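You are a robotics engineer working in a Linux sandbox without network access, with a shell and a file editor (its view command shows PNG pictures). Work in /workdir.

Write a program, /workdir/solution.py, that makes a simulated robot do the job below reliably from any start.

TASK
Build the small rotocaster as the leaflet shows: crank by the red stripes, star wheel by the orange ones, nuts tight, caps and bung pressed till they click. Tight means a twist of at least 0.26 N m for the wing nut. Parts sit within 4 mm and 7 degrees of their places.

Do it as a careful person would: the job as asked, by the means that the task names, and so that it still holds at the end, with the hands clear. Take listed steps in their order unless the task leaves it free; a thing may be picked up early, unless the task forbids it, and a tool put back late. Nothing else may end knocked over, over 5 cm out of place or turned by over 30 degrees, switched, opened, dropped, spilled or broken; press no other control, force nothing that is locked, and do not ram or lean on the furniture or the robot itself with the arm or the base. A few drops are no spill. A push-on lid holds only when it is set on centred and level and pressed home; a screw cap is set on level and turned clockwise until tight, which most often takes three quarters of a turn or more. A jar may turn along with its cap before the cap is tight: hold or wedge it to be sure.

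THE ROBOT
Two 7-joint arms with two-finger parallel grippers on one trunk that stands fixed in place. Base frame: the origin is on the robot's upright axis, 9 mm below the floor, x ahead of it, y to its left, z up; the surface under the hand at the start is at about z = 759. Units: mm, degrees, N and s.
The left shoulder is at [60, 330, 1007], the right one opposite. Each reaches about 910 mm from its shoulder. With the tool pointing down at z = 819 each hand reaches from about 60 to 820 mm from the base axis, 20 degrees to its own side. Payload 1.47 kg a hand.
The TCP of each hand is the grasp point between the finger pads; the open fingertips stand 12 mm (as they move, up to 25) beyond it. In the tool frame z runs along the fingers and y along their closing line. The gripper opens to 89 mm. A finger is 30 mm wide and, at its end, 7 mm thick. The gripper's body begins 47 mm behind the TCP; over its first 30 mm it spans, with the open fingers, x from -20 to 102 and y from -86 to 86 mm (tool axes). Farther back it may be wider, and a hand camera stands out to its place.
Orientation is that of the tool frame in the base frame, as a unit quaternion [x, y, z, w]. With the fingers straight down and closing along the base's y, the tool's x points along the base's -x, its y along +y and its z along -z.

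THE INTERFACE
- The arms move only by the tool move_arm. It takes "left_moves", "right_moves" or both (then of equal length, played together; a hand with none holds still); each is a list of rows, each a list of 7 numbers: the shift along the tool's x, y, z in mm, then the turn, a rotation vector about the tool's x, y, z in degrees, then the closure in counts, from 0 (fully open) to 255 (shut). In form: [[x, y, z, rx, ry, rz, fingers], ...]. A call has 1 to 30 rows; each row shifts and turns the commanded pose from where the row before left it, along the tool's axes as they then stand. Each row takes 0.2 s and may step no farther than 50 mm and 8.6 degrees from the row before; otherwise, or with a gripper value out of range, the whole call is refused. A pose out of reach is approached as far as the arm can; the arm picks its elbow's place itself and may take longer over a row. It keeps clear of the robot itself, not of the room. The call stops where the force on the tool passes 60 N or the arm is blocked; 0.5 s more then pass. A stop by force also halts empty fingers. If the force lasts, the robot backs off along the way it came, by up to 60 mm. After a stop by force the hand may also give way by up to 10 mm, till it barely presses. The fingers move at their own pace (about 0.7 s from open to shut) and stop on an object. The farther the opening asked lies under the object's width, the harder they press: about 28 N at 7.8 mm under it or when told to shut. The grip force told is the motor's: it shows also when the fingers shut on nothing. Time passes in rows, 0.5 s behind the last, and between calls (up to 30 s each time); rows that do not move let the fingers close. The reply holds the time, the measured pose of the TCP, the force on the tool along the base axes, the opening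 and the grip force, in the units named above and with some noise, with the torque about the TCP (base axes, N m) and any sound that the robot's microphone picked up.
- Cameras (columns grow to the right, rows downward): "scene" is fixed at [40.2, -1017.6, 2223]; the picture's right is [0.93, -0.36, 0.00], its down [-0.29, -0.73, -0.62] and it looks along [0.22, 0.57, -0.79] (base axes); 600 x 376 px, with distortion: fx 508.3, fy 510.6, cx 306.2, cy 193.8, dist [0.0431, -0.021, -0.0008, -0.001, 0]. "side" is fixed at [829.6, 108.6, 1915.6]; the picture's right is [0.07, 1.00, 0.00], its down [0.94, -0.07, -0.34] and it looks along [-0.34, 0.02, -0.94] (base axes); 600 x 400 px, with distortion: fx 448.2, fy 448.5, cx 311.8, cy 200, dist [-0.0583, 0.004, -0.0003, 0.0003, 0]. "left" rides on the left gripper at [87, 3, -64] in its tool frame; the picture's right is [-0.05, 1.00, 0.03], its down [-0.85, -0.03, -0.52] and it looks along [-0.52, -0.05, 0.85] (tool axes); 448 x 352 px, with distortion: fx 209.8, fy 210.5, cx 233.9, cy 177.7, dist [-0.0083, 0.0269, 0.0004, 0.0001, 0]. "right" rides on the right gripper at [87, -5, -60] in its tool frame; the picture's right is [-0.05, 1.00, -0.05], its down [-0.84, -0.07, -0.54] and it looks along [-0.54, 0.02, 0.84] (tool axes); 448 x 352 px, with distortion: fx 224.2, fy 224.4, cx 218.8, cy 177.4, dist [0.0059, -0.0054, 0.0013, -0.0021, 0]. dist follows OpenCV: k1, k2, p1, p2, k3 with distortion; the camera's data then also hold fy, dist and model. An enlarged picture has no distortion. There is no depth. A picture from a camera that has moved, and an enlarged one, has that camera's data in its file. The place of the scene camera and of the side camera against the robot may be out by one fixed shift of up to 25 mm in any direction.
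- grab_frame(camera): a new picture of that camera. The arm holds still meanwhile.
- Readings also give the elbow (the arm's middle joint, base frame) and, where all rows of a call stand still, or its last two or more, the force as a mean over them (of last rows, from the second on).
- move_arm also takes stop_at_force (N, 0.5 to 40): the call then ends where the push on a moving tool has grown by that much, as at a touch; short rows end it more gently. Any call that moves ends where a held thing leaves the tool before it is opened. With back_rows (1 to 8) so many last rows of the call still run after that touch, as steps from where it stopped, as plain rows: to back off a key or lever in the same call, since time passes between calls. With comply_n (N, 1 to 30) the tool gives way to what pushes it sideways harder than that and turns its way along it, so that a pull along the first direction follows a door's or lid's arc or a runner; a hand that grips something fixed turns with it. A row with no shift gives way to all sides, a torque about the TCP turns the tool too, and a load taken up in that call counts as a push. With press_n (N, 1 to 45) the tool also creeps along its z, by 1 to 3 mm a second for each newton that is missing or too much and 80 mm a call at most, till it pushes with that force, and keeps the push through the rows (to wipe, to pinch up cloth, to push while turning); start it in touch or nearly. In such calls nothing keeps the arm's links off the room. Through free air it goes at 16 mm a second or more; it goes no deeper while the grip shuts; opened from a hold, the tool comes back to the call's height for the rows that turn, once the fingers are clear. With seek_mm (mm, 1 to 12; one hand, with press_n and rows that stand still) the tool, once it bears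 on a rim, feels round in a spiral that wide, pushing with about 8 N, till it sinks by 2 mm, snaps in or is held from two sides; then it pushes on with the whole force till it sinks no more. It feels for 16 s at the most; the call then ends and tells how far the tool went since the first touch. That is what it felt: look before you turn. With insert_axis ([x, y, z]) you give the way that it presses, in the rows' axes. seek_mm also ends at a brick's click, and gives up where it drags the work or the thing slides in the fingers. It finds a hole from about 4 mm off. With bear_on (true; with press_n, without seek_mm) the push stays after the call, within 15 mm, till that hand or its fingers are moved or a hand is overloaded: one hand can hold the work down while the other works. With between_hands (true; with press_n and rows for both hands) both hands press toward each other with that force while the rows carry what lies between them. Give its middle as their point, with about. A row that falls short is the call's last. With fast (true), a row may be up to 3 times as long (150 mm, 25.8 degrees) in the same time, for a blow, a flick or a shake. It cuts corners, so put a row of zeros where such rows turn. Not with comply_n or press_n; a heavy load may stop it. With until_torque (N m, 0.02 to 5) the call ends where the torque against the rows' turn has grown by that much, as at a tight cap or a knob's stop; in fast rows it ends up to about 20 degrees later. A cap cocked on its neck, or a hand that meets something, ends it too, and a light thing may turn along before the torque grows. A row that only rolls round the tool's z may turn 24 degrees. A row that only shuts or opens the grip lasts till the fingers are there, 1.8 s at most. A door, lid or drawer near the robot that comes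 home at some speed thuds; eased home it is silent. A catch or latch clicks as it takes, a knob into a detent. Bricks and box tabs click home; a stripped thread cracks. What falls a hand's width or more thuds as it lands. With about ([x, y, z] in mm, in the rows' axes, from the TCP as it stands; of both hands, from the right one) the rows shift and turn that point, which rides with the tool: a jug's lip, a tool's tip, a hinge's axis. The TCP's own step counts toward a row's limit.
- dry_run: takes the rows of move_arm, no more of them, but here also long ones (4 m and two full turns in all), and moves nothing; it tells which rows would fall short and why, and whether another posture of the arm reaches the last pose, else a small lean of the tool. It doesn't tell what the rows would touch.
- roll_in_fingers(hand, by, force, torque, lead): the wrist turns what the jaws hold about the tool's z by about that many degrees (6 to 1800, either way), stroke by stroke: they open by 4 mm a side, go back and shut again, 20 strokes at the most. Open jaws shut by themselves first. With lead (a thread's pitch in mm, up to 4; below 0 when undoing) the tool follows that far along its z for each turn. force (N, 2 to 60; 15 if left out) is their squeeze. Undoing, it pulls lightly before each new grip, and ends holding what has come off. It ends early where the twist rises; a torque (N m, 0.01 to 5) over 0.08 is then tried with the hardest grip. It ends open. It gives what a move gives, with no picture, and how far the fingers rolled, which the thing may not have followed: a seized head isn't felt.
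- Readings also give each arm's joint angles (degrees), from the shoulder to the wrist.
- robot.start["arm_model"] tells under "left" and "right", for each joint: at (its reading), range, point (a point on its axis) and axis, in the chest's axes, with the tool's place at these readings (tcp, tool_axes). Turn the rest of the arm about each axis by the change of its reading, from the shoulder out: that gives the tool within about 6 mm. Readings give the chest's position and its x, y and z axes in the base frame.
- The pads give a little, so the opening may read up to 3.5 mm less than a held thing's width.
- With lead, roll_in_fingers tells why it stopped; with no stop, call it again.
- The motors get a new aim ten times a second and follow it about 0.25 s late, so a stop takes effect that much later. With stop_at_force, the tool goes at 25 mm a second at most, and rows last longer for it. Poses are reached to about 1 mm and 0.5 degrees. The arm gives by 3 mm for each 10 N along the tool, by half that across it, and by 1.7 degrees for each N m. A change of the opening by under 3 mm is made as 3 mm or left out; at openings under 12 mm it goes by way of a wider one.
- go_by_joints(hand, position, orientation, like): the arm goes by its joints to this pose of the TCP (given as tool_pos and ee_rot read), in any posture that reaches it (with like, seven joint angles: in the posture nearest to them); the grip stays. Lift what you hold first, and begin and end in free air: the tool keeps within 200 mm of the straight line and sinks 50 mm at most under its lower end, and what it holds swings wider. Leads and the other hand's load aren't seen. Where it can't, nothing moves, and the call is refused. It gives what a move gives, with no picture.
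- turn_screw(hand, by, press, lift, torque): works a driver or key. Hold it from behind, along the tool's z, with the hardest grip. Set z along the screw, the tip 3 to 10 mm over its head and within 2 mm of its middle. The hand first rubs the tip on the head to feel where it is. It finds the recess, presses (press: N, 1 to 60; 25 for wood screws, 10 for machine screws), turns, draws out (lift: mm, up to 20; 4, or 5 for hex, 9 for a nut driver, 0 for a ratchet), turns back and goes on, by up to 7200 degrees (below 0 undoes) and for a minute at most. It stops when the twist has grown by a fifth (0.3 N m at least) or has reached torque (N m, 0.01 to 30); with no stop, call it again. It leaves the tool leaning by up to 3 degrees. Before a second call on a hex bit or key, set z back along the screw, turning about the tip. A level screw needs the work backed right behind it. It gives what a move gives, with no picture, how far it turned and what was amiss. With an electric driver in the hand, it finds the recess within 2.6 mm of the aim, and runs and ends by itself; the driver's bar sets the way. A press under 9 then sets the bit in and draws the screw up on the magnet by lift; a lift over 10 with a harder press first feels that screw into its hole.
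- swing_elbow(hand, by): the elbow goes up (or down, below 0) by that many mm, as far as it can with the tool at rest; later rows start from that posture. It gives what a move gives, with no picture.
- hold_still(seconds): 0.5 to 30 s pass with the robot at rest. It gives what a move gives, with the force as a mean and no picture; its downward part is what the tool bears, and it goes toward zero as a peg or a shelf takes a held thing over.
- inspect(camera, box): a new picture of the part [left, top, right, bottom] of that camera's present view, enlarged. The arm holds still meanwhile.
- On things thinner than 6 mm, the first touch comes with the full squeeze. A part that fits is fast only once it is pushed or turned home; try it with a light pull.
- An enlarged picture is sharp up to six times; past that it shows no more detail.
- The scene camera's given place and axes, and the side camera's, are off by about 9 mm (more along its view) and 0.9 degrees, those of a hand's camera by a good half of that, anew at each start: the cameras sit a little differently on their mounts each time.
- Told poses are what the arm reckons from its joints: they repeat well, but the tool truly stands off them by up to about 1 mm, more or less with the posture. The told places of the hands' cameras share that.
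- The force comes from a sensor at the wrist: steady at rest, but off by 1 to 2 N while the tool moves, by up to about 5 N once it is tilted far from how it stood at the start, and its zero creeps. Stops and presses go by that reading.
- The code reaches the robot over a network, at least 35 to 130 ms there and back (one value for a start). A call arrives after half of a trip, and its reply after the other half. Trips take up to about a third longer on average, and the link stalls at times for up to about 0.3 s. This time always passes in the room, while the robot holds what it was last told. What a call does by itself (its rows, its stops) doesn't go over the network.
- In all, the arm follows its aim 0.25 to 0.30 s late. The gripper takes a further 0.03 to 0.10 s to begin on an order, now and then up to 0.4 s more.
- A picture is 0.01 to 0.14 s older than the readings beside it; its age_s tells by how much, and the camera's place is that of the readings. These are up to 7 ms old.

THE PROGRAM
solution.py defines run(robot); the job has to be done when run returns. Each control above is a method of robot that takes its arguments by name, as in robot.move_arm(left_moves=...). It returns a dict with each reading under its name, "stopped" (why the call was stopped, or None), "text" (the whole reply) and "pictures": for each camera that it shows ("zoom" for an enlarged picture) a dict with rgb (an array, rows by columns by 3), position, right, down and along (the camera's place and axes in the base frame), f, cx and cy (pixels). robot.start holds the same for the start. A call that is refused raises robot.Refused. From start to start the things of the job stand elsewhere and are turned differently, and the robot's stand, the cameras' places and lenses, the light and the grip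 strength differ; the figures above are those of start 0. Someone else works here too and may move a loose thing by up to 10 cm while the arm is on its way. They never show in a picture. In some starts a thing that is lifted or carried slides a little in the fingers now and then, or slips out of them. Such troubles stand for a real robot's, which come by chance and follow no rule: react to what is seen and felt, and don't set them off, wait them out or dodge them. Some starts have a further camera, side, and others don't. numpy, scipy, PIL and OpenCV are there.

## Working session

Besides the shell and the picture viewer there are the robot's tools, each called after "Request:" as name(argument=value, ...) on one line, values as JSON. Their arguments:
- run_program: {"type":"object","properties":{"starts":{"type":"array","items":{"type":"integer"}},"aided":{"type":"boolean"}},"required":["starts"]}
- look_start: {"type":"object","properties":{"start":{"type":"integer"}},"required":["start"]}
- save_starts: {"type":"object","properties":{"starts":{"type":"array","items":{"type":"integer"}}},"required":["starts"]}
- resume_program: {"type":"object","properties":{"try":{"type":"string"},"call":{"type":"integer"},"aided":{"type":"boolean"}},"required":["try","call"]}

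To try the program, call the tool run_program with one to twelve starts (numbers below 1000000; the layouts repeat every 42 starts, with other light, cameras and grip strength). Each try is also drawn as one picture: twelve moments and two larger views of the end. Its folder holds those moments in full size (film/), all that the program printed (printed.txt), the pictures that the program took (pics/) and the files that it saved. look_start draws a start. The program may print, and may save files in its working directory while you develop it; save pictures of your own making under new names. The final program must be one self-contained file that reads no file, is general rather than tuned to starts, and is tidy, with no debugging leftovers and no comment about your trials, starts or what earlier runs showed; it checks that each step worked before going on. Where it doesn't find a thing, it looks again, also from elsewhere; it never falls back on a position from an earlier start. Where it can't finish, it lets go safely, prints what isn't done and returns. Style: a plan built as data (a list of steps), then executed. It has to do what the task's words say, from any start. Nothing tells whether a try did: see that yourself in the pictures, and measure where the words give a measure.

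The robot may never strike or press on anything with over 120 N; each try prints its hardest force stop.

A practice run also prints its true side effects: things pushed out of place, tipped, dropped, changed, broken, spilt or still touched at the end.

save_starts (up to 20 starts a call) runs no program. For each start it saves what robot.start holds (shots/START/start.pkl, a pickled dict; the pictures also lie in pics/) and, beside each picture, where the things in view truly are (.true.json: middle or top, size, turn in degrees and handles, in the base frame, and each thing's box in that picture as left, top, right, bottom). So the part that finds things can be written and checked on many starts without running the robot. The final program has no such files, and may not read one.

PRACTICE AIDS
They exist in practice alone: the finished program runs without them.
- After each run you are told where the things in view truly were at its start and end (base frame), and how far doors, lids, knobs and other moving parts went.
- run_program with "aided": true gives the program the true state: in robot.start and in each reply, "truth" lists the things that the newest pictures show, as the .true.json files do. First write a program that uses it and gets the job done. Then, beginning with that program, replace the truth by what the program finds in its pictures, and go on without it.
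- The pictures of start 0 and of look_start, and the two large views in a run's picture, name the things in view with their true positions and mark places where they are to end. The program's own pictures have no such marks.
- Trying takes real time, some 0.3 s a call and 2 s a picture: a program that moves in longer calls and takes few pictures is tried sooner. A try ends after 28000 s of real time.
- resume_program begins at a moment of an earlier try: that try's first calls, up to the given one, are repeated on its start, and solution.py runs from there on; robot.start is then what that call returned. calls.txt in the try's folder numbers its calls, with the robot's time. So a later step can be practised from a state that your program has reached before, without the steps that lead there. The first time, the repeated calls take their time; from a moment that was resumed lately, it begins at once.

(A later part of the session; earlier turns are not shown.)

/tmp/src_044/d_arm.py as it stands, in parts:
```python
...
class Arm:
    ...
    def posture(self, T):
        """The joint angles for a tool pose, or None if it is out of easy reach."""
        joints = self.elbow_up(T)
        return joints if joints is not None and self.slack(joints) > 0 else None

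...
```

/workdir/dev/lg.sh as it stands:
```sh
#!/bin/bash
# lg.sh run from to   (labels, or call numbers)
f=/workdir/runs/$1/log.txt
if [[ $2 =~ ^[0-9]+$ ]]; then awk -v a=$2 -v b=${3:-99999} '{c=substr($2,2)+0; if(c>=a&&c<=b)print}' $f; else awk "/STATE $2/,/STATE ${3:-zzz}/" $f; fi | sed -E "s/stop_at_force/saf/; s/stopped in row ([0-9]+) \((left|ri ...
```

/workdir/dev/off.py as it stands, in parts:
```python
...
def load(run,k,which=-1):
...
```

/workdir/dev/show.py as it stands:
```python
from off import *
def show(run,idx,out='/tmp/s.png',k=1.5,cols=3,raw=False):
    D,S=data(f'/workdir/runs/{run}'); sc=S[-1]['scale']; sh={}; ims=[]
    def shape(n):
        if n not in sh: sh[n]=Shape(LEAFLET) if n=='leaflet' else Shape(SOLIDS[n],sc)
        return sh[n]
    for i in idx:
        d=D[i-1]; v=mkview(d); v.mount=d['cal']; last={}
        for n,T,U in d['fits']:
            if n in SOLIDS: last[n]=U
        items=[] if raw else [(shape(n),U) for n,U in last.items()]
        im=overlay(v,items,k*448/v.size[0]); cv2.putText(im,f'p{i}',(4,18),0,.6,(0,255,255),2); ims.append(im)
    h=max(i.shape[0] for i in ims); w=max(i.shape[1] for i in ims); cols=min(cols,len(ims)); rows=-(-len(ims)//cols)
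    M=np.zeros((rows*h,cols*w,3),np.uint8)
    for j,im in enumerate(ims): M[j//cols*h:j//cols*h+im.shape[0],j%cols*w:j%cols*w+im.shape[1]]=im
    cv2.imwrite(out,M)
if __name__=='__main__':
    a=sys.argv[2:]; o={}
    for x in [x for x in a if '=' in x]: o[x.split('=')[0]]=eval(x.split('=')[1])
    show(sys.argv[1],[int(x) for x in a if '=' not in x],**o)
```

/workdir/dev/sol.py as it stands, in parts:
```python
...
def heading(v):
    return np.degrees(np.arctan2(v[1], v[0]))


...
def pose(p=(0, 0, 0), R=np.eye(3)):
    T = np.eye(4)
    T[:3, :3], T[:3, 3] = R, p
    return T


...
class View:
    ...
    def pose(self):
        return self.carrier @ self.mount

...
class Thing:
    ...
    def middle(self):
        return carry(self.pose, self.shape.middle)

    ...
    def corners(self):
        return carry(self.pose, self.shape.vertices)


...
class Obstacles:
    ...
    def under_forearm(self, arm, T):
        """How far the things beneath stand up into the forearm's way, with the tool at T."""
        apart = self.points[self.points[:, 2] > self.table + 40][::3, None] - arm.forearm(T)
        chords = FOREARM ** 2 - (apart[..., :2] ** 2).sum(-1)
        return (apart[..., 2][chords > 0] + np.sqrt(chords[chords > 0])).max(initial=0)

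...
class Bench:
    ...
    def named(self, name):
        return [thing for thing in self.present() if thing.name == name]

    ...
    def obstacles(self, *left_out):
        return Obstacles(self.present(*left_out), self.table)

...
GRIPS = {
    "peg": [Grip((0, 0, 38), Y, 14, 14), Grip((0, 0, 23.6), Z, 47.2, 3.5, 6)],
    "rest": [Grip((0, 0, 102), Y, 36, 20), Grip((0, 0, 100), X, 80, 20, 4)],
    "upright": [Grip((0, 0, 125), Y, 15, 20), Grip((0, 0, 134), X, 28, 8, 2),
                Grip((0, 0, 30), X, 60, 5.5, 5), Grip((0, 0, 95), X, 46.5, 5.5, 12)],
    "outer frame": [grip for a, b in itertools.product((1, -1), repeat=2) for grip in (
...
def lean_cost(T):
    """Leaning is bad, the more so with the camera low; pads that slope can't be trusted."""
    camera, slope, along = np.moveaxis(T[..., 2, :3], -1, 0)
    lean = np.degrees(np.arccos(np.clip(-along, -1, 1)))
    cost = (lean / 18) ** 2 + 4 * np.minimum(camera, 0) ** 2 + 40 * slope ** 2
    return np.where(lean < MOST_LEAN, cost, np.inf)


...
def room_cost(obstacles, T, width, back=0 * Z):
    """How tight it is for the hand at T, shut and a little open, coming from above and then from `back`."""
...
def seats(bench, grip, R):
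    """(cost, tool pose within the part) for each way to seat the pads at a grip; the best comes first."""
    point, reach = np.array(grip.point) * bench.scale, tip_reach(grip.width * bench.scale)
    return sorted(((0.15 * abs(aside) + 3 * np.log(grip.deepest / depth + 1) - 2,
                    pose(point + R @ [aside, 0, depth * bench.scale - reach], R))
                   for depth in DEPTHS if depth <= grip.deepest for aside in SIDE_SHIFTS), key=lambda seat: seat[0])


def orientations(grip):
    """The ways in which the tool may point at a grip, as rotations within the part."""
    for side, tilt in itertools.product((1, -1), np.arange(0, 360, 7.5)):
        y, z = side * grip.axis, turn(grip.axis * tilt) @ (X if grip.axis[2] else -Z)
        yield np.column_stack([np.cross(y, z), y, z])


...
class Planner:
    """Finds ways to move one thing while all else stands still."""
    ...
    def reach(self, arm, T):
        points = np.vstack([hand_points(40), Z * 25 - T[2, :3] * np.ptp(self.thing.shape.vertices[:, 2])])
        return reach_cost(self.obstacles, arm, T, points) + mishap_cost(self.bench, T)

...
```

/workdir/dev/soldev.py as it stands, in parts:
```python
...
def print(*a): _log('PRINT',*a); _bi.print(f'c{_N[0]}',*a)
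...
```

```bash
cd /workdir; cat dev/off.py dev/pl.py dev/ed.py; dev/lg.sh 044_start114 crank | cut -c1-200 | head -70; cat runs/044_start114/printed.txt | cut -c1-200
```

```text
import sys; sys.path.insert(0,'/workdir/dev')
from soldev import *
import soldev as sd
from builtins import print
sd._log=lambda *a:None
import sol
for _n in ("sight","fit_in_hand","host_in","examine","candidates"): globals()[_n]=getattr(sol,_n)
from mont import mont
import pickle,json,glob,time
np.set_printoptions(precision=2,suppress=True,linewidth=170)
NAMES={'caster base board':'board','frame rest':'rest','striker peg':'peg','lower mould half':'lower mould','upper mould half':'upper mould','clamp batten':'batten','black bearing cap':'black cap','blue bearing cap':'blue cap'}
def data(r):
    D,S=pickle.load(open(r+'/data.pkl','rb'))
    for d in D: d['dir']=r
    return D,S
def mkview(d):
    if isinstance(d['rgb'],tuple):
        f=open(d['dir']+'/rgb.bin','rb'); f.seek(d['rgb'][0]); d['rgb']=cv2.imdecode(np.frombuffer(f.read(d['rgb'][1]),np.uint8),1)
    v=View.__new__(View); K=d['K']
    View.__init__(v,dict(f=K[0,0],fy=K[1,1],cx=K[0,2]+.5,cy=K[1,2]+.5,rgb=d['rgb']),d['carrier'],d['mount'])
    v.hand=v.side=d['side']; v.name=d.get('name'); v.fingers=Arm.fingers(NS(gap=d.get('gap',88.8))); v.told=d.get('told',d['carrier']); v.jacobian=d.get('jacobian')
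    return v
def truth(k):
    out=[]
    for f in sorted(glob.glob(f'/workdir/shots/{k}/pics/*.true.json')):
        for t in json.load(open(f))['things']:
            if not any(t['centre']==u['centre'] for u in out): t['name']=NAMES.get(t['name'],t['name']); out.append(t)
    return out
def overlay(v,items,k=1,screens=None):
    im=cv2.resize(v.rgb.clip(0,255).astype(np.uint8)[...,::-1],None,fx=k,fy=k,interpolation=cv2.INTER_CUBIC)
    for sh,T in items:
        i,px,n,o=visible_edges(v,sh,T,[x for x in items if x[1] is not T] if screens is None else screens)
        for p,oo in zip((px+.5)*k-.5,o): im[int(round(p[1])),int(round(p[0]))]=(0,255,0) if oo else (255,255,0)
    return im[::-1,::-1].copy()
def views(k,run='008'):
    D,s,z=pickle.load(open(f'/workdir/runs/{run}_start{k}/cal.pkl','rb')); V=[]
    for d in D:
        v=mkview(d); v.mount=d['cal']; v.hand=v.side; V.append(v)
    return V,s,z
from types import SimpleNamespace as NS
def fakebench(k): return Bench(NS(start=pickle.load(open(f'/workdir/shots/{k}/start.pkl','rb'))))
def compare(b,k):
    tr=truth(k); o=[]
    for t in b.things:
        e=min([np.linalg.norm((t.middle-u['centre'])[:2]) for u in tr if u['name']==t.name],default=-1)
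        o.append(f"{t.name[:7]}:{getattr(t,'score',0):.2f}/{e:.0f}".replace('0.','.').replace('/-1',''))
    print(k,round(b.scale,3),round(b.table,1),missing(b),' '.join(o))
def load(run,k,which=-1):
    r=f'/workdir/runs/{run:03d}_start{k}'; D,S=data(r); f=Bench(NS(start=pickle.load(open(r+'/start.pkl','rb'))))
    s=[s for s in S if s['label']==which][0] if isinstance(which,str) else S[which] if which<30 else [s for s in S if s['call']==which][-1]
    b=sd._thaw(s,f)
    class L(list):
        def __getitem__(self,i):
            if isinstance(i,slice): return [self[j] for j in range(len(D))[i]]
            v=mkview(D[i]); v.arm=b.arms[v.side=='right']; v.mount=v.arm.mount; v.gap=D[i]['gap']; v.d=D[i]; return v
    return b,L(D)
from off import *
def plan(b,label,verbose=True):
    step=[s for s in make_plan(*b.caps) if s.label==label][0]; t=time.time()
    parts=[p for p in b.named(step.part) if not p.host]; keep=[p.pose for p in parts]; route=[]; thing=None
    try:
        for _ in range(6):
            thing,tr,last=next_transfer(b,step,parts); route.append(tr)
            if not tr: raise Trouble("")
            if last: break
            thing.pose=tr.goal
            for T in sum(Planner(b,Thing(thing.name,thing.shape,tr.start)).stops(),[]) if thing.name in RIGHTING else ():
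                for U in drops(Thing(thing.name,thing.shape,tr.start),T):
                    if np.allclose(U[:3,:3],tr.goal[:3,:3],atol=1e-3) or any(np.allclose(A[:3,:3],tr.goal[:3,:3],atol=1e-3) for A in alike(thing,U)): thing.pose=pose(tr.goal[:3,3],T[:3,:3])
            thing.pose=shifted(thing.pose,Z*(b.table-thing.corners[:,2].min()))
        else: route=[]
    except Trouble: thing,route=None,[]
    for p,k in zip(parts,keep): p.astray=False; p.pose=k
    if not verbose: return route,thing
    print(label,round(time.time()-t,1),*[f"{p.arm.side[0]}{p.cost:.0f}{[int(round(angle((T@inverse(p.hold))[:3,2],-Z))) for T in(p.start,p.goal)]}{p.goal[:2,3].round()}" for p in route])
def sub(p,*pairs):
    p='/workdir/src/'+p; s=open(p).read()
    for a,b in zip(pairs[::2],pairs[1::2]):
        if isinstance(a,tuple): i=s.index(a[0]); j=s.index(a[1],i) if a[1] else len(s); s=s[:i]+b+s[j:]
        else: assert a in s,a; s=s.replace(a,b)
    open(p,'w').write(s)
[c643 p107] == STATE crank
[c643 p107] PRINT crank: no crank lies so that it can be taken
[c645 p107] (state)
[c647 p107] go_b l
[c649 p108] go_b l
[c651 p109] go_b l
[c652 p110] cand crank True (0.34, [777, -66, 761]) (0.12, [752, -13, 753])
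[c653 p110] go_b l
[c655 p111] go_b l
[c657 p112] go_b l
[c658 p113] examine crank .62 [743.6 -43.4 760.8] [.02 .01 1.]
[c659 p113] go_b l
[c662 p113] go_b r
[c669 p113] r {saf: 4} TOUCH [763.1 -40.9 798.2] F [1. -.4 -.2] M [.04 .12 .02] g .0
[c670 p113] r {p3} {right hand out of reach, approached as far as the arm can: row 15 (row 15: the arm is stretched; short by 1.0 mm and .0 degrees)} [773.5 -2.6 798.4] F [1.1 -1.8 4.2] M [-.01 .09 .0
[c671 p113] r {p1} [772.5 -1.3 797.7] F [1.2 .1 1.5] M [.03 .09 .01] g .0
[c672 p113] PRINT crank: no crank lies so that it can be taken
[c674 p113] (state)
[c675 p113] go_b r
[c677 p114] go_b r
[c679 p115] go_b r
[c680 p116] cand crank True (0.34, [788, -31, 761]) (0.28, [767, 80, 761]) (0.18, [799, -15, 761]) (0.16, [687, 33, 761])
[c681 p116] go_b r
[c683 p117] go_b r
[c685 p118] go_b r
[c687 p119] examine crank .64 [754.7 -7.7 761.8] [.01 . 1.]
[c687 p119] PRINT crank: neither hand can get there
[c689 p119] (state)
[c690 p119] go_b r
[c692 p120] go_b r
[c694 p121] go_b r
[c695 p122] cand crank True (0.28, [766, 80, 761]) (0.21, [788, -31, 761]) (0.14, [775, 25, 753]) (0.13, [687, 6, 761])
[c696 p122] go_b r
[c698 p123] go_b r
[c700 p124] go_b r
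[c701 p125] examine crank .14 [744.7 46.1 760.4] [.03 -.04 -1.]
[c702 p125] go_b r
[c704 p126] go_b r
[c706 p127] go_b r
[c707 p127] go_b r
[c708 p128] examine crank .63 [754.7 -7.6 761.7] [.02 .01 1.]
[c708 p128] PRINT crank: neither hand can get there
[c710 p128] (state)
[c711 p128] go_b r
[c713 p129] go_b r
[c715 p130] go_b r
[c716 p131] cand crank True (0.17, [766, 80, 761]) (0.16, [685, 17, 761]) (0.15, [770, 23, 753]) (0.12, [788, -31, 761])
[c717 p131] go_b r
[c719 p132] go_b r
[c721 p133] go_b r
[c722 p134] examine crank .13 [744.7 46.2 761.7] [.03 .01 -1.]
[c723 p134] go_b r
[c725 p135] go_b r
[c727 p136] go_b r
[c728 p137] examine crank .02 [724.5 30.8 762.7] [.06 -.05 1.]
[c729 p137] go_b r
[c731 p138] go_b r
[c733 p139] go_b r
[c735 p140] go_b r
[c737 p141] go_b r
[c739 p142] go_b r
[c740 p142] go_b l
[c742 p143] go_b l
[c744 p144] go_b l
[c746 p145] go_b l
[c748 p146] go_b l
[c749 p147] cand crank True (0.17, [767, 80, 761]) (0.14, [685, 17, 761]) (0.13, [459, 289, 784]) (0.12, [788, -30, 761])
[c750 p147] go_b l
[c752 p148] go_b l
[c753 p149] examine crank .14 [486.3 258.9 788.] [-.09 -.07 .99]
c643 crank: no crank lies so that it can be taken
c672 crank: no crank lies so that it can be taken
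c687 crank: neither hand can get there
c708 crank: neither hand can get there
c760 crank: neither hand can get there
c866 crank: no crank lies so that it can be taken
c917 crank: no crank lies so that it can be taken
c961 crank: no crank lies so that it can be taken
c1009 crank: no crank lies so that it can be taken
c1057 crank: no crank lies so that it can be taken
c1060 Not done: crank, star wheel, lower mould, upper mould, batten, first wing nut, second wing nut, bung
c1060 real 2011 cpu 482 pics 288
```

```bash
cd /workdir; cat src/f_survey.py; grep -n "def forearm" -A16 src/d_arm.py
```

```text
# ---------------------------------------------------------------------------
# Looking over the bench
# ---------------------------------------------------------------------------

# Where the cameras look down from, each as (x, y to the arm's own side, roll).
FIRST_LOOK = [(350, 500, -45), (600, 575, 45), (550, 425, -90), (600, 125, -90), (500, 125, -45)]
SECOND_LOOK = [(450, 550, 90), (720, 450, -45), (700, 220, 0), (450, 275, 0), (350, 80, 45)]
# Close views, each as (roll, lean sideways, lean outward).
CLOSE_LOOKS = [(-90, 18, -8), (0, 0, -38), (90, -18, -8)]
CALIBRATION_LOOKS = [(-135, 0, 0), (-90, 32, 0), (-45, 0, -15), (0, 0, -40), (45, -32, 0), (90, 0, 20), (135, 0, -10)]
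TALL_PARTS = ["inner frame", "rest", "upright"]
GROUNDS = {"board": 21, "rack": 26}  # what else a fallen part may lie on, and how high
CREDIBLE, FAINT = 0.36, 0.12
TUMBLES = sorted(Rotation.create_group("O").as_matrix(), key=np.trace, reverse=True)


def looking_down(arm, eye, roll):
    """The tool pose that has the camera at the eye, or as near as it gets, looking about straight down."""
    R = turn(Z * (heading(eye - arm.shoulder) + arm.outward * roll)) @ tool_axes(0, Y * -30)
    return arm.within_reach(arm.with_camera_at(eye, R))


def look_over(bench, places):
    views = []
    for arm in sorted(bench.arms, key=lambda arm: arm is not bench.active):
        arm.set_gap(0)
        for x, y, roll in places:
            bench.travel(arm, looking_down(arm, np.array([x, y * arm.outward, bench.table + 440]), roll))
            views.append(arm.picture())
    return views


def ranked(shape, poses, views, screens, kind):
    """(merit, pose) for each of the poses once it is fitted to all views; the best comes first."""
    results, slack = [], 5 + shape.radius / 12
    for T in poses:
        T = fit(shape, T, views, on_table(0.6 * slack, min(10, 400 / shape.radius)), screens, slack)
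        usual = max(T[2, :3] @ R @ up for R in kind.symmetry for up in kind.ups) > 0.95
        results.append((merit(shape, T, views, screens) * (1 if usual else 0.85), T))
    return sorted(results, key=lambda result: -result[0])


def calibrate(bench, views, caution):
    """Fits the board's place, the kit's size, the table's height, the cameras' mounts and the joints' errors together.

    The greater the caution, the nearer the table stays to its height so far, and the arms to what is told of them.
    """
    board, sightings = bench.placed["board"], []
    for view in views:
        T, screens = board.pose, bench.screens(board)
        for slack in (25, 8):
            T = fit(board.shape, T, [view], np.array([1, 1, 1, 0.1, 0.1, 0.1]) * slack / 2.5, screens, slack)
        points = board.shape.points[visible_edges(view, board.shape, T, screens)[0]]
        if len(points) > 350 and support(board.shape, T, [view], screens) > 0.68:
            weight = view.grain(board.middle) / (0.2 + 0.001 * np.linalg.norm(view.eye - board.middle))
            sightings.append((view, points[::30] / bench.scale, view.project(carry(T, points[::30])), weight))
    spread = np.r_[40, 40, 12, 10, 0.2, np.tile([5, 5, 6, 0.5, 0.5, 0.5] + [0.004] * 7, 2)]

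    def unpack(x):
        x = x * spread
        arms = {arm: (nudged(arm.told_mount, own[:6]), own[6:]) for arm, own in zip(bench.arms, x[5:].reshape(2, -1))}
        return nudged(board.pose, [*x[:3], 0, 0, x[3]]), bench.scale + x[4], arms

    def camera(view, mount, joint_errors):
        return nudged(view.told, view.jacobian @ joint_errors) @ mount

    def misses(x):
        T, scale, arms = unpack(x)
        return np.concatenate([x * caution] + [
            (view.project(carry(T, points * scale), camera(view, *arms[view.arm])) - pixels).ravel() * weight
            for view, points, pixels, weight in sightings])

    rough = least_squares(misses, 0 * spread, loss="soft_l1", x_scale="jac", max_nfev=30).x
    best = least_squares(misses, rough, loss="cauchy", f_scale=2, x_scale="jac", max_nfev=15).x
    board.pose, bench.scale, arms = unpack(best)
    board.shape, bench.table = bench.shape("board"), board.pose[2, 3]
    for arm in bench.arms:
        arm.adopt(*arms[arm])
    for view in views:
        view.carrier, view.mount = camera(view, np.eye(4), view.arm.joint_errors), view.arm.mount


def find_board(bench, views):
    """Finds the board while neither its size nor the table's height is known."""
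    shape, kind, best = bench.shape("board"), Kind(1, "red", SINGLE), (0.25, None, None)
    for view in sorted(views, key=lambda view: -(view.palette["wood"] * view.palette.over_table).sum())[:4]:
        for T in distinct(spot(view, shape, kind, [Z], [bench.table], []), shape, kind, 3):
            for slack in (25, 10):
                T = fit(shape, T, [view], [slack / 2, slack / 2, slack, 0.5, 0.5, 2], slack=slack)
            best = max(best, (merit(shape, T, [view], []), T, view.eye), key=lambda entry: entry[0])
    _, T, eye = best
    if T is not None:
        bench.scale = (eye[2] - bench.table) / (eye[2] - T[2, 3])
        T = pose(eye + (T[:3, 3] - eye) * bench.scale, turn(Z * heading(T[:3, 0])))
        bench.placed["board"] = bench.add("board", T)
        calibrate(bench, views, caution=3)
    return T is not None


def map_table(bench, views):
    """Notes where bare table was seen."""
    points = cell_points(bench.table)
    for view in views:
        pixels = view.project(points)
        bare = view.palette["table"] * view.palette.over_table * ~blind(view, [])
        bench.bare = np.maximum(bench.bare, sample(bare, pixels) * view.shows(pixels))


def find_leaflet(bench, views):
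    """Finds the leaflet, and its size, by the gap that its foot leaves in the bare table."""
    map_table(bench, views)
    evidence, best = np.float32(bench.bare > 0.5), (-np.inf,)
    paint(evidence, footprint(bench.placed["board"]), 0.6)
    for yaw, size in itertools.product(range(-30, 31, 2), np.arange(0.9, 1.11, 0.02)):
        offsets = np.dstack([*(np.indices((121, 121)) - 60) * CELL]) @ turn(Z * yaw)[:2, :2] / size
        ahead, beside = offsets[..., 0], np.abs(offsets[..., 1]) - 207
        foot = (ahead > 0) & (ahead < 180) & (beside < 0)
        zones = [(-1, foot), (-0.5, foot & (ahead < 30)), (-0.5, foot & (ahead < 90) & (beside > -30)),
                 (1, (np.abs(ahead + 15) < 15) & (beside < 0)), (1, (np.abs(ahead - 45) < 45) & (np.abs(beside - 15) < 15))]
        scores = cv2.filter2D(evidence, -1, sum(weight * zone / zone.sum() for weight, zone in zones))
        best = max(best, (*cv2.minMaxLoc(scores)[1::2], yaw, size))
    _, at, yaw, bench.leaflet_size = best
    T = pose(cell_points(bench.table)[at[::-1]], turn(Z * yaw))
    bench.add("leaflet", fit(bench.shape("leaflet"), T, views, on_table(4, 1), bench.screens(), 7))


def find_rack(bench, views):
    shape, kind, screens = bench.shape("full rack"), Kind(1, "wood", SINGLE), bench.screens()
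    trials = [trial for view in views for trial in spot(view, shape, kind, [Z], [bench.table], screens)]
    for score, T in ranked(shape, distinct(trials, shape, kind, 4), views, screens, kind)[:1]:
        if score > CREDIBLE:
            bench.add("rack", T)


def candidates(bench, name, views, thorough=False):
    """(merit, pose) for all that looks like this part and is no other known thing; the best comes first."""
    shape, kind, outline, results = bench.shape(name), KINDS[name], bench.table_outline(), []
    for rack in bench.named("rack"):
        places = [rack.pose @ bench.sized(T) for part, T in RACK_PLACES if part == name]
        results += [(1.3 * score, T) for score, T in ranked(shape, places, views, bench.screens(), kind)]
    if thorough or sum(score > CREDIBLE for score, _ in results) < kind.count:
        for ground in [None] + [thing for thing in bench.present() if thorough and thing.name in GROUNDS]:
            level = bench.table + (GROUNDS[ground.name] * bench.scale if ground else 0)
            screens, ups = bench.screens(ground), kind.ups + kind.odd_ups * thorough
            trials = [(score, T) for view in views for score, T in spot(view, shape, kind, ups, [level], screens)
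                      if ground_under(bench, carry(T, shape.middle)) is ground
                      and cv2.pointPolygonTest(outline, carry(T, shape.middle)[:2].tolist(), False) > 0]
            results += ranked(shape, distinct(trials, shape, kind, 4 * kind.count + 3), views, bench.screens(), kind)
    return sorted([(score * trust(bench, carry(T, shape.middle)), T) for score, T in results],
                  key=lambda result: -result[0])


def ground_under(bench, point):
    """The board or the rack, if the point lies over it."""
    for thing in bench.present():
        if thing.name in GROUNDS and (np.abs(carry(inverse(thing.pose), point)) < thing.shape.vertices.max(0))[:2].all():
            return thing
    return None


def on_board(bench, point):
    return ground_under(bench, point) is bench.placed["board"]


def trust(bench, point):
    """How far to believe that a part lies there: less among the board's many edges, and after each letdown."""
    return 0.6 ** (on_board(bench, point) + sum(np.linalg.norm(point - other) < 25 for other in bench.letdowns))


def missing(bench):
    return [name for name, kind in KINDS.items() if len(bench.named(name)) < kind.count]


def is_new(bench, name, T):
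    middle = carry(T, bench.shape(name).middle)
    return name in missing(bench) and all(
        np.linalg.norm(middle - other.middle) > min(other.shape.radius, 40) for other in bench.named(name))


def find_parts(bench, views, names):
    """Adds the parts that the views show and that are not known yet."""
    if not bench.named("rack"):
        find_rack(bench, views)
    for name in names:
        for score, T in candidates(bench, name, views):
            if score > CREDIBLE and is_new(bench, name, T):
                bench.add(name, T)


def close_ups(bench, arm, points, looks, distance, margin):
    """Yields enlarged pictures of the points from several sides."""
    middle, obstacles = (points.min(0) + points.max(0)) / 2, bench.obstacles()
    arm.set_gap(0)
    for roll, sideways, outward in looks:
        R = turn(Z * arm.bearing(pose(middle))) @ tool_axes(roll, (sideways, outward, 0))
        T = arm.with_camera_at(middle - distance * R @ unit([-0.3, 0, 1]), R)
        for _ in range(2):
            T = arm.within_reach(T)
            T = shifted(T, Z * obstacles.rise(arm, shifted(T, -12 * Z), hand_points(0)))
        if arm.posture(T) is not None:
            bench.travel(arm, T)
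            yield arm.look(points, margin)


def take_bearings(bench, least_support):
    """Calibrates the hand cameras on the board; returns the views of the whole bench, or None if they don't agree."""
    bench.forget()
    views = look_over(bench, FIRST_LOOK)
    if not find_board(bench, views):
        views += look_over(bench, SECOND_LOOK)
        if not find_board(bench, views):
            return None
    find_leaflet(bench, views)
    find_parts(bench, views, TALL_PARTS)
    board = bench.placed["board"]
    close = [view for arm in sorted(bench.arms, key=lambda arm: arm is not bench.active)
             for view in close_ups(bench, arm, board.corners, CALIBRATION_LOOKS, 170, 1.0)]
    for caution in (1, 0.25):
        calibrate(bench, views + close, caution)
    return views if support(board.shape, board.pose, close, bench.screens(board)) > least_support else None


def survey(bench):
    """Finds everything on the bench."""
    for arm in bench.arms:
        arm.move(shifted(arm.aim, Z * max(1080 - arm.aim[2, 3], 1)))
        arm.rejoin(arm.parking)
    views = take_bearings(bench, 0.7) or take_bearings(bench, 0.55) or take_bearings(bench, 0.35)
    if not views:
        raise Trouble("the base board can't be made out")
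    del bench.things[1:]
    find_leaflet(bench, views)
    find_parts(bench, views, KINDS)
    for thing in bench.things:
        if thing.name in KINDS:
            paint(bench.bare, footprint(thing, 15), 1)
    for name in missing(bench):
        views += search(bench, name, views)


def nearest_arm(bench, point):
    return min(bench.arms, key=lambda arm: np.linalg.norm(point - arm.shoulder) - 120 * (arm is bench.active))


def guesses(thing):
    """Yields poses round the thing's own, which may be bettered meanwhile: on each of its faces, and shaken."""
    random, middle = np.random.default_rng(0), pose(thing.shape.middle)
    for _ in range(3):
        yield from [thing.pose @ middle @ pose(R=R) @ inverse(middle) for R in TUMBLES]
        for wildness in [0.1, 0.3, 1, 1, 3, 3] * 6:
            shake = random.normal(0, np.repeat([6 * min(wildness, 1), 40 * wildness], 3))
            yield nudged(thing.pose @ middle, shake) @ inverse(middle)


def look_round(bench, thing):
    """Close views of a thing from several sides."""
    around = thing.middle + (thing.shape.radius + 25) * np.vstack([np.eye(3), -np.eye(3)])
    return list(close_ups(bench, nearest_arm(bench, thing.middle), around, CLOSE_LOOKS, 150 + thing.shape.radius, 1.3))


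def examine(bench, thing, views=None):
    """Works out from several sides how a thing lies, be that askew; returns the merit of that."""
    shape, screens, best, hope = thing.shape, bench.screens(thing), 0.0, 0.05
    views = views or look_round(bench, thing)
    for count, T in enumerate(guesses(thing), 1):
        for slack in (10, 3):
            T = fit(shape, T, views, np.repeat([0.4, 25 / shape.radius], 3) * slack, screens, slack)
        score = merit(shape, T, views, screens)
        hope = max(hope, score)
        if score > best and carry(T, shape.vertices)[:, 2].min() > bench.table - 3:
            best, thing.pose = score, T
        if hope < count / 480 or (count >= len(TUMBLES) and best > CREDIBLE
                                  and support(shape, thing.pose, views, screens) > 0.75):
            break
    thing.examined = True
    return best * min(support(shape, thing.pose, views, screens) / 0.62, 1) ** 2


def blue_spread(view, drawing):
    """How far the blue in the leaflet's view from above spreads across the page and up it, or None."""
    across, up = np.meshgrid(np.arange(-85, 85, 0.5), np.arange(-60, 60, 0.5))
    logs = np.log(sample(cv2.GaussianBlur(view.rgb, (0, 0), 1), view.project(
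        carry(drawing, np.dstack([across, up, 0 * up])))) + 8)
    brightness, blueness = logs.mean(-1), logs[..., 2] - logs[..., 0]
    paper = brightness > np.percentile(brightness, 75)
    brightness, blueness = brightness - np.median(brightness[paper]), blueness - np.median(blueness[paper])
    inked = cv2.morphologyEx(np.uint8(brightness < -0.35), cv2.MORPH_OPEN, np.ones((11, 11)))
    for left, low, width, height, area in cv2.connectedComponentsWithStats(inked)[2][1:]:
        if 150 < width < 270 and 105 < height < 170 and area > 0.7 * width * height:
            inside = cv2.blur(blueness, (5, 5))[low + 4:low + height - 4, left + 4:left + width - 20]
            blue = np.argwhere(inside > max(0.15, 0.4 * inside.max()))
            return blue.std(0)[::-1] if len(blue) > 60 else None
    return None


def read_leaflet(bench):
    """Which caps the leaflet shows on the uprights, and which on the outer frame."""
    leaflet = bench.named("leaflet")[0]
    drawing = leaflet.pose @ np.diag([*[bench.leaflet_size] * 3, 1]) @ TOP_VIEW
    arms = sorted(bench.arms, key=lambda arm: arm is not nearest_arm(bench, drawing[:3, 3]))
    for (lean, aside), arm in itertools.product([(25, 0), (35, 25), (35, -25), (10, 0)], arms):
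        R = turn(Z * (heading(leaflet.pose[:3, 0]) + aside)) @ tool_axes(arm.outward * 90, Y * -(lean + 15))
        T = bench.over(arm, arm.with_camera_at(drawing[:3, 3] - 400 * R @ unit([-0.3, 0, 1]), R), 0)
        if arm.posture(T) is not None:
            arm.set_gap(0)
            bench.travel(arm, T)
            spread = blue_spread(arm.look(carry(drawing, box(170, 120, 1).vertices), 1.05), drawing)
            if spread is not None and spread.max() > max(3 * spread.min(), 30):
                return ("blue cap", "black cap") if spread[0] > spread[1] else ("black cap", "blue cap")
    raise Trouble("the leaflet can't be read")


def take_stock(bench, views, sought=None):
    """Follows the loose things that the views show to have left their places, but for the sought ones."""
    for thing in bench.present():
        screens = bench.screens(thing)
        plain = [view for view in views if exposure(view, thing.shape, thing.pose, screens) > 0.4]
        if plain and not thing.host and thing.name in KINDS:
            T = fit(thing.shape, thing.pose, plain, on_table(3), screens, 6)
            if support(thing.shape, T, plain, screens) < 0.4 and merit(thing.shape, T, plain, screens) < 0.25:
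                bench.things.remove(thing)
    find_parts(bench, views, [name for name in missing(bench) if name != sought])


def search(bench, name, known_views=(), near=None):
    """Searches for a part, first near where it was last; returns the new views."""
    views, rejected = [], []
    for places in (None, SECOND_LOOK, FIRST_LOOK):
        if name not in missing(bench):
            break
        if places:
            views += look_over(bench, places)
        elif near is not None:
            ground = [*near[:2], bench.table] + 200 * np.array([X, -X, Y, -Y])
            views += close_ups(bench, nearest_arm(bench, near), ground, CLOSE_LOOKS, 400, 3)
        if views:
            take_stock(bench, views, name)
        found = candidates(bench, name, [*known_views, *views], thorough=True)
        tried = len(rejected)
        for score, T in found:
            middle = carry(T, bench.shape(name).middle)
            fresh = all(np.linalg.norm(middle - point) > 20 for point in rejected)
            if score > FAINT and fresh and len(rejected) < tried + 2 and is_new(bench, name, T):
                thing = bench.add(name, T)
                if examine(bench, thing) > CREDIBLE * (1.4 if on_board(bench, middle) else 1):
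                    continue
                thing.pose, thing.examined = T, False
                if score < CREDIBLE:
                    bench.things.remove(thing)
                    rejected.append(middle)
    bench.letdowns += rejected
    return views


def find_build(bench):
    """Finds the board again, with all that is built on it."""
    board, kind = bench.placed["board"], Kind(1, "red", SINGLE)
    views = list(close_ups(bench, nearest_arm(bench, board.middle), board.corners, CLOSE_LOOKS, 450, 3))
    trials = [trial for view in views for trial in spot(view, board.shape, kind, [Z], [board.corners[:, 2].min()], [])]
    score, T = ranked(board.shape, [board.pose, *distinct(trials, board.shape, kind, 4)], views, [], kind)[0]
    if score < FAINT:
        raise Trouble("the base board can't be made out")
    bench.shift(board, T)
    board.examined = True
    take_stock(bench, views)
163:    def forearm(self, T):
164-        """Points from the elbow to the wrist, with the tool at T; at the end of its reach the arm is straight."""
165-        joints = self.elbow_up(T)
166-        ends = (self.shoulder, carry(T, WRIST)) if joints is None else self.chain(joints)[1][3:5]
167-        return np.linspace(*ends, 9)
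168-
169-    def slack(self, joints):
170-        """About how many degrees the joints keep from their ends, from odd postures, and from the other arm."""
171-        ends = np.minimum(joints - self.limits[:, 0], self.limits[:, 1] - joints)
172-        from_other_arm = np.linalg.norm((self.chain(joints)[1] - self.shoulder * [1, -1, 1])[:, :2], axis=1).min()
173-        return min(ends.min() - 4, ends[6] - 12, joints[1] + 66, 62 - abs(joints[2]), joints[3] - 40, 140 - joints[5],
174-                   (from_other_arm - 270) / 3)
175-
176-    def within_reach(self, T):
177-        """T, drawn toward the shoulder or pushed off it as far as the wrist needs."""
178-        wrist = carry(T, WRIST) - self.shoulder
179-        out, farthest = np.hypot(*wrist[:2]), np.sqrt(max(655 ** 2 - wrist[2] ** 2, 250 ** 2))
```

```bash
cd /workdir/dev; cat > t114.py <<'E'
from pl import *
b,V=load(44,114,'crank')
for t in b.things: print(t.name,t.middle.round(), round(heading(t.pose[:3,0])), round(t.corners[:,2].max()))
c=b.named('crank')[0]; P=Planner(b,c)
import collections
for gi,grip in enumerate(GRIPS['crank']):
  for R in orientations(grip):
    ways=seats(b,grip,R); w=grip.width*b.scale
    T=c.pose@ways[0][1]
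    if lean_cost(T)>30: continue
    o=[]
    for arm in b.arms:
        j=arm.posture(T)
        o.append(f"{arm.side[0]} post={j is not None} fore={P.obstacles.under_forearm(arm,T):.0f} reach={P.reach(arm,T):.1f}")
    print(gi,T[:3,2].round(2),T[:3,0].round(2),f"lean {lean_cost(T):.1f} room {min(room_cost(P.obstacles,c.pose@s,w) for _,s in ways):.1f}",*o)
E
python3 t114.py; python3 show.py 044_start114 108 109 110 111 k=1 cols=2; sed -n 128,200p ../src/d_arm.py
```

```text
board [554. 121. 777.] 82 798
leaflet [955.  71. 903.] -5 1053
rack [ 690. -235.  766.] 95 780
outer frame [557. 131. 904.] 82 919
inner frame [567. 119. 926.] 82 963
rest [482. 132. 825.] 82 889
rest [627. 111. 825.] 82 889
upright [574. 260. 838.] 171 914
upright [535. -17. 838.] 172 914
bung [ 698. -332.  793.] 98 810
batten [ 339. -227.  757.] 97 762
crank [743. -44. 761.] -169 771
star wheel [ 776. -284.  774.] 160 797
upper mould [ 473. -443.  763.] 74 775
lower mould [ 377. -382.  766.] 64 781
peg [557. 145. 785.] 172 810
blue cap [535. -17. 917.] -8 927
blue cap [575. 259. 917.] -9 927
black cap [639. 109. 916.] -98 926
black cap [472. 133. 916.] 82 926
wing nut [ 529. -144.  763.] 42 775
wing nut [363.  43. 763.] 102 775
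0 [-0.  0. -1.] [0.98 0.18 0.  ] lean 0.0 room 0.0 l post=False fore=50 reach=inf r post=False fore=0 reach=inf
0 [ 0.13  0.02 -0.99] [0.97 0.18 0.13] lean 0.2 room 0.0 l post=False fore=52 reach=inf r post=True fore=2 reach=inf
0 [ 0.25  0.05 -0.97] [0.95 0.18 0.26] lean 0.7 room 0.0 l post=True fore=53 reach=inf r post=True fore=20 reach=inf
0 [ 0.38  0.07 -0.92] [0.91 0.17 0.38] lean 1.6 room inf l post=True fore=67 reach=inf r post=True fore=44 reach=inf
0 [ 0.49  0.09 -0.87] [0.85 0.16 0.5 ] lean 2.8 room inf l post=True fore=88 reach=inf r post=True fore=60 reach=inf
0 [ 0.6   0.11 -0.79] [0.78 0.15 0.61] lean 4.3 room inf l post=True fore=104 reach=inf r post=True fore=70 reach=inf
0 [ 0.7   0.13 -0.71] [0.7  0.13 0.71] lean 6.3 room inf l post=True fore=114 reach=inf r post=True fore=72 reach=inf
0 [ 0.78  0.15 -0.61] [0.6  0.11 0.79] lean 8.5 room inf l post=True fore=118 reach=inf r post=True fore=72 reach=inf
0 [ 0.85  0.16 -0.5 ] [0.49 0.09 0.87] lean 11.1 room inf l post=True fore=117 reach=inf r post=True fore=73 reach=inf
0 [-0.85 -0.16 -0.5 ] [ 0.49  0.09 -0.87] lean 14.1 room inf l post=False fore=262 reach=inf r post=False fore=262 reach=inf
0 [-0.78 -0.15 -0.61] [ 0.6   0.11 -0.79] lean 11.0 room inf l post=False fore=224 reach=inf r post=False fore=224 reach=inf
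0 [-0.7  -0.13 -0.71] [ 0.7   0.13 -0.71] lean 8.2 room inf l post=False fore=180 reach=inf r post=False fore=180 reach=inf
0 [-0.6  -0.11 -0.79] [ 0.78  0.15 -0.61] lean 5.8 room inf l post=False fore=116 reach=inf r post=False fore=116 reach=inf
0 [-0.49 -0.09 -0.87] [ 0.85  0.16 -0.5 ] lean 3.8 room inf l post=False fore=66 reach=inf r post=False fore=2 reach=inf
0 [-0.38 -0.07 -0.92] [ 0.91  0.17 -0.38] lean 2.1 room 0.0 l post=False fore=53 reach=inf r post=False fore=0 reach=inf
0 [-0.25 -0.05 -0.97] [ 0.95  0.18 -0.26] lean 1.0 room 0.0 l post=False fore=43 reach=inf r post=False fore=0 reach=inf
0 [-0.13 -0.02 -0.99] [ 0.97  0.18 -0.13] lean 0.2 room 0.0 l post=False fore=45 reach=inf r post=False fore=0 reach=inf
0 [-0.  0. -1.] [-0.98 -0.18 -0.  ] lean 0.0 room 2.1 l post=False fore=50 reach=inf r post=False fore=0 reach=inf
0 [ 0.13  0.02 -0.99] [-0.97 -0.18 -0.13] lean 0.2 room 2.1 l post=False fore=52 reach=inf r post=False fore=2 reach=inf
0 [ 0.25  0.05 -0.97] [-0.95 -0.18 -0.26] lean 1.0 room 1.9 l post=True fore=52 reach=inf r post=True fore=20 reach=inf
0 [ 0.38  0.07 -0.92] [-0.91 -0.17 -0.38] lean 2.1 room inf l post=True fore=67 reach=inf r post=True fore=44 reach=inf
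0 [ 0.49  0.09 -0.87] [-0.85 -0.16 -0.5 ] lean 3.8 room inf l post=True fore=88 reach=inf r post=True fore=60 reach=inf
0 [ 0.6   0.11 -0.79] [-0.78 -0.15 -0.61] lean 5.8 room inf l post=True fore=104 reach=inf r post=True fore=70 reach=inf
0 [ 0.7   0.13 -0.71] [-0.7  -0.13 -0.71] lean 8.3 room inf l post=True fore=114 reach=inf r post=True fore=71 reach=inf
0 [ 0.78  0.15 -0.61] [-0.6  -0.11 -0.79] lean 11.0 room inf l post=True fore=118 reach=inf r post=True fore=72 reach=inf
0 [ 0.85  0.16 -0.5 ] [-0.49 -0.09 -0.87] lean 14.1 room inf l post=True fore=117 reach=inf r post=True fore=72 reach=inf
0 [-0.85 -0.16 -0.5 ] [-0.49 -0.09  0.87] lean 11.1 room inf l post=False fore=262 reach=inf r post=False fore=262 reach=inf
0 [-0.78 -0.15 -0.61] [-0.6  -0.11  0.79] lean 8.5 room inf l post=False fore=224 reach=inf r post=False fore=224 reach=inf
0 [-0.7  -0.13 -0.71] [-0.7  -0.13  0.71] lean 6.2 room inf l post=False fore=180 reach=inf r post=False fore=180 reach=inf
0 [-0.6  -0.11 -0.79] [-0.78 -0.15  0.61] lean 4.3 room 0.0 l post=False fore=116 reach=inf r post=False fore=116 reach=inf
0 [-0.49 -0.09 -0.87] [-0.85 -0.16  0.5 ] lean 2.8 room 0.0 l post=False fore=66 reach=inf r post=False fore=2 reach=inf
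0 [-0.38 -0.07 -0.92] [-0.91 -0.17  0.38] lean 1.6 room 0.0 l post=False fore=53 reach=inf r post=False fore=0 reach=inf
0 [-0.25 -0.05 -0.97] [-0.95 -0.18  0.26] lean 0.7 room 0.0 l post=False fore=43 reach=inf r post=False fore=0 reach=inf
0 [-0.13 -0.02 -0.99] [-0.97 -0.18  0.13] lean 0.2 room 0.0 l post=False fore=45 reach=inf r post=False fore=0 reach=inf
1 [-0.  0. -1.] [ 0.18 -0.98 -0.  ] lean 0.0 room 0.0 l post=False fore=44 reach=inf r post=False fore=0 reach=inf
1 [ 0.02 -0.13 -0.99] [ 0.18 -0.97  0.13] lean 0.2 room 0.0 l post=False fore=46 reach=inf r post=False fore=0 reach=inf
1 [ 0.05 -0.25 -0.97] [ 0.18 -0.95  0.26] lean 0.7 room 0.0 l post=False fore=52 reach=inf r post=False fore=2 reach=inf
1 [ 0.07 -0.38 -0.92] [ 0.17 -0.91  0.38] lean 1.6 room 0.0 l post=False fore=55 reach=inf r post=False fore=23 reach=inf
1 [ 0.09 -0.49 -0.87] [ 0.16 -0.85  0.5 ] lean 2.8 room 0.0 l post=False fore=69 reach=inf r post=False fore=40 reach=inf
1 [ 0.11 -0.6  -0.79] [ 0.15 -0.78  0.61] lean 4.3 room 0.0 l post=False fore=90 reach=inf r post=False fore=56 reach=inf
1 [ 0.13 -0.7  -0.71] [ 0.13 -0.7   0.71] lean 6.2 room 0.0 l post=True fore=104 reach=inf r post=False fore=90 reach=inf
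1 [ 0.15 -0.78 -0.61] [ 0.11 -0.6   0.79] lean 8.5 room 0.0 l post=True fore=118 reach=inf r post=False fore=119 reach=inf
1 [ 0.16 -0.85 -0.5 ] [ 0.09 -0.49  0.87] lean 11.1 room 0.0 l post=True fore=133 reach=inf r post=False fore=146 reach=inf
1 [-0.16  0.85 -0.5 ] [ 0.09 -0.49 -0.87] lean 14.1 room inf l post=False fore=94 reach=inf r post=False fore=11 reach=inf
1 [-0.15  0.78 -0.61] [ 0.11 -0.6  -0.79] lean 11.0 room inf l post=False fore=79 reach=inf r post=False fore=0 reach=inf
1 [-0.13  0.7  -0.71] [ 0.13 -0.7  -0.71] lean 8.3 room inf l post=False fore=65 reach=inf r post=False fore=0 reach=inf
1 [-0.11  0.6  -0.79] [ 0.15 -0.78 -0.61] lean 5.8 room 0.0 l post=False fore=51 reach=inf r post=False fore=0 reach=inf
1 [-0.09  0.49 -0.87] [ 0.16 -0.85 -0.5 ] lean 3.8 room 0.0 l post=False fore=49 reach=inf r post=False fore=0 reach=inf
1 [-0.07  0.38 -0.92] [ 0.17 -0.91 -0.38] lean 2.1 room 0.0 l post=False fore=50 reach=inf r post=False fore=0 reach=inf
1 [-0.05  0.25 -0.97] [ 0.18 -0.95 -0.26] lean 1.0 room 0.0 l post=False fore=50 reach=inf r post=False fore=0 reach=inf
1 [-0.02  0.13 -0.99] [ 0.18 -0.97 -0.13] lean 0.2 room 0.0 l post=False fore=47 reach=inf r post=False fore=0 reach=inf
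1 [-0.  0. -1.] [-0.18  0.98  0.  ] lean 0.0 room 0.0 l post=False fore=44 reach=inf r post=False fore=0 reach=inf
1 [ 0.02 -0.13 -0.99] [-0.18  0.97 -0.13] lean 0.2 room 0.0 l post=False fore=46 reach=inf r post=False fore=0 reach=inf
1 [ 0.05 -0.25 -0.97] [-0.18  0.95 -0.26] lean 1.0 room 0.0 l post=False fore=52 reach=inf r post=False fore=2 reach=inf
1 [ 0.07 -0.38 -0.92] [-0.17  0.91 -0.38] lean 2.1 room 0.0 l post=False fore=55 reach=inf r post=False fore=23 reach=inf
1 [ 0.09 -0.49 -0.87] [-0.16  0.85 -0.5 ] lean 3.8 room 0.0 l post=False fore=69 reach=inf r post=False fore=40 reach=inf
1 [ 0.11 -0.6  -0.79] [-0.15  0.78 -0.61] lean 5.8 room 0.0 l post=False fore=90 reach=inf r post=False fore=56 reach=inf
1 [ 0.13 -0.7  -0.71] [-0.13  0.7  -0.71] lean 8.2 room inf l post=True fore=104 reach=inf r post=False fore=90 reach=inf
1 [ 0.15 -0.78 -0.61] [-0.11  0.6  -0.79] lean 11.0 room inf l post=True fore=118 reach=inf r post=False fore=119 reach=inf
1 [ 0.16 -0.85 -0.5 ] [-0.09  0.49 -0.87] lean 14.1 room inf l post=True fore=133 reach=inf r post=False fore=146 reach=inf
1 [-0.16  0.85 -0.5 ] [-0.09  0.49  0.87] lean 11.1 room 1.2 l post=False fore=94 reach=inf r post=False fore=11 reach=inf
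1 [-0.15  0.78 -0.61] [-0.11  0.6   0.79] lean 8.5 room 0.0 l post=False fore=79 reach=inf r post=False fore=0 reach=inf
1 [-0.13  0.7  -0.71] [-0.13  0.7   0.71] lean 6.3 room 0.0 l post=False fore=65 reach=inf r post=False fore=0 reach=inf
1 [-0.11  0.6  -0.79] [-0.15  0.78  0.61] lean 4.3 room 0.0 l post=False fore=51 reach=inf r post=False fore=0 reach=inf
1 [-0.09  0.49 -0.87] [-0.16  0.85  0.5 ] lean 2.8 room 0.0 l post=False fore=49 reach=inf r post=False fore=0 reach=inf
1 [-0.07  0.38 -0.92] [-0.17  0.91  0.38] lean 1.6 room 0.0 l post=False fore=50 reach=inf r post=False fore=0 reach=inf
1 [-0.05  0.25 -0.97] [-0.18  0.95  0.26] lean 0.7 room 0.0 l post=False fore=50 reach=inf r post=False fore=0 reach=inf
1 [-0.02  0.13 -0.99] [-0.18  0.97  0.13] lean 0.2 room 0.0 l post=False fore=47 reach=inf r post=False fore=0 reach=inf
        """Joint angles near the given ones that put the tool at T, or None."""
        weights = np.array([1, 1, 1, 4, 4, 4])
        for _ in range(30):
            tool, pivots, axes = self.chain(joints)
            error = twist_between(tool, T) * weights
            if np.abs(error).max() < 0.5:
                return joints
            J = sensitivity(tool, pivots, axes) * weights[:, None]
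            step = J.T @ np.linalg.solve(J @ J.T + 0.02 * np.eye(6), error)
            joints = joints + step / max(1, np.abs(step).max() / 20)
        return None

    def adopt(self, mount, joint_errors):
        """Goes by this calibration from now on."""
        self.mount, self.joint_errors = mount, joint_errors
        self.aim, self.doubt = self.tool, 1.0

    def bearing(self, T):
        return heading(T[:3, 3] - self.shoulder)

    def elbow_up(self, T):
        """The elbow-up joint angles for a tool pose, or None."""
        wrist = carry(T, WRIST) - self.shoulder
        if np.linalg.norm(wrist) > 720:
            return None
        bearing = heading(wrist)
        roll = wrap(yaw_of(T) - bearing)
        joints = self.solve(T, np.array([-self.outward * bearing, 10, 0, 105, 0, 65, self.outward * roll]))
        return None if joints is None else np.r_[joints[:6], wrap(joints[6])]

    def posture(self, T):
        """The joint angles for a tool pose, or None if it is out of easy reach."""
        joints = self.elbow_up(T)
        return joints if joints is not None and self.slack(joints) > 0 else None

    def forearm(self, T):
        """Points from the elbow to the wrist, with the tool at T; at the end of its reach the arm is straight."""
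        joints = self.elbow_up(T)
        ends = (self.shoulder, carry(T, WRIST)) if joints is None else self.chain(joints)[1][3:5]
        return np.linspace(*ends, 9)

    def slack(self, joints):
        """About how many degrees the joints keep from their ends, from odd postures, and from the other arm."""
        ends = np.minimum(joints - self.limits[:, 0], self.limits[:, 1] - joints)
        from_other_arm = np.linalg.norm((self.chain(joints)[1] - self.shoulder * [1, -1, 1])[:, :2], axis=1).min()
        return min(ends.min() - 4, ends[6] - 12, joints[1] + 66, 62 - abs(joints[2]), joints[3] - 40, 140 - joints[5],
                   (from_other_arm - 270) / 3)

    def within_reach(self, T):
        """T, drawn toward the shoulder or pushed off it as far as the wrist needs."""
        wrist = carry(T, WRIST) - self.shoulder
        out, farthest = np.hypot(*wrist[:2]), np.sqrt(max(655 ** 2 - wrist[2] ** 2, 250 ** 2))
        if not 210 < out < farthest and self.posture(T) is None:
            return shifted(T, unit(wrist * [1, 1, 0]) * (np.clip(out, 210, farthest) - out))
        return T

    def way_to(self, T):
        """The tool's poses while the joints turn evenly from where they are to their elbow-up angles for T."""
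        now, then = self.read("joint angles"), self.elbow_up(T)
        if then is None:
            raise Trouble(f"the {self.side} arm can't reach that far")
        steps = int((np.abs(then - now) / [3, 3, 3, 3, 6, 6, 7.5]).max()) + 2
        return [self.aim, *[self.chain(joints)[0] for joints in np.linspace(now, then, steps)[1:-1]], T]

    # Moving

    def rows(self, path, stride):
        """Rows of move_arm that lead from the commanded pose through the poses of the path."""
        rows, here = [], self.aim
        for T in path:
            shift, by = T[:3, 3] - here[:3, 3], rotvec(inverse(here) @ T)
            n = int(np.ceil(max(np.linalg.norm(shift) / stride, np.linalg.norm(by) / 8.4) - 1e-6))
            if np.abs([*shift, *by[:2]]).max() < 1e-6:
```

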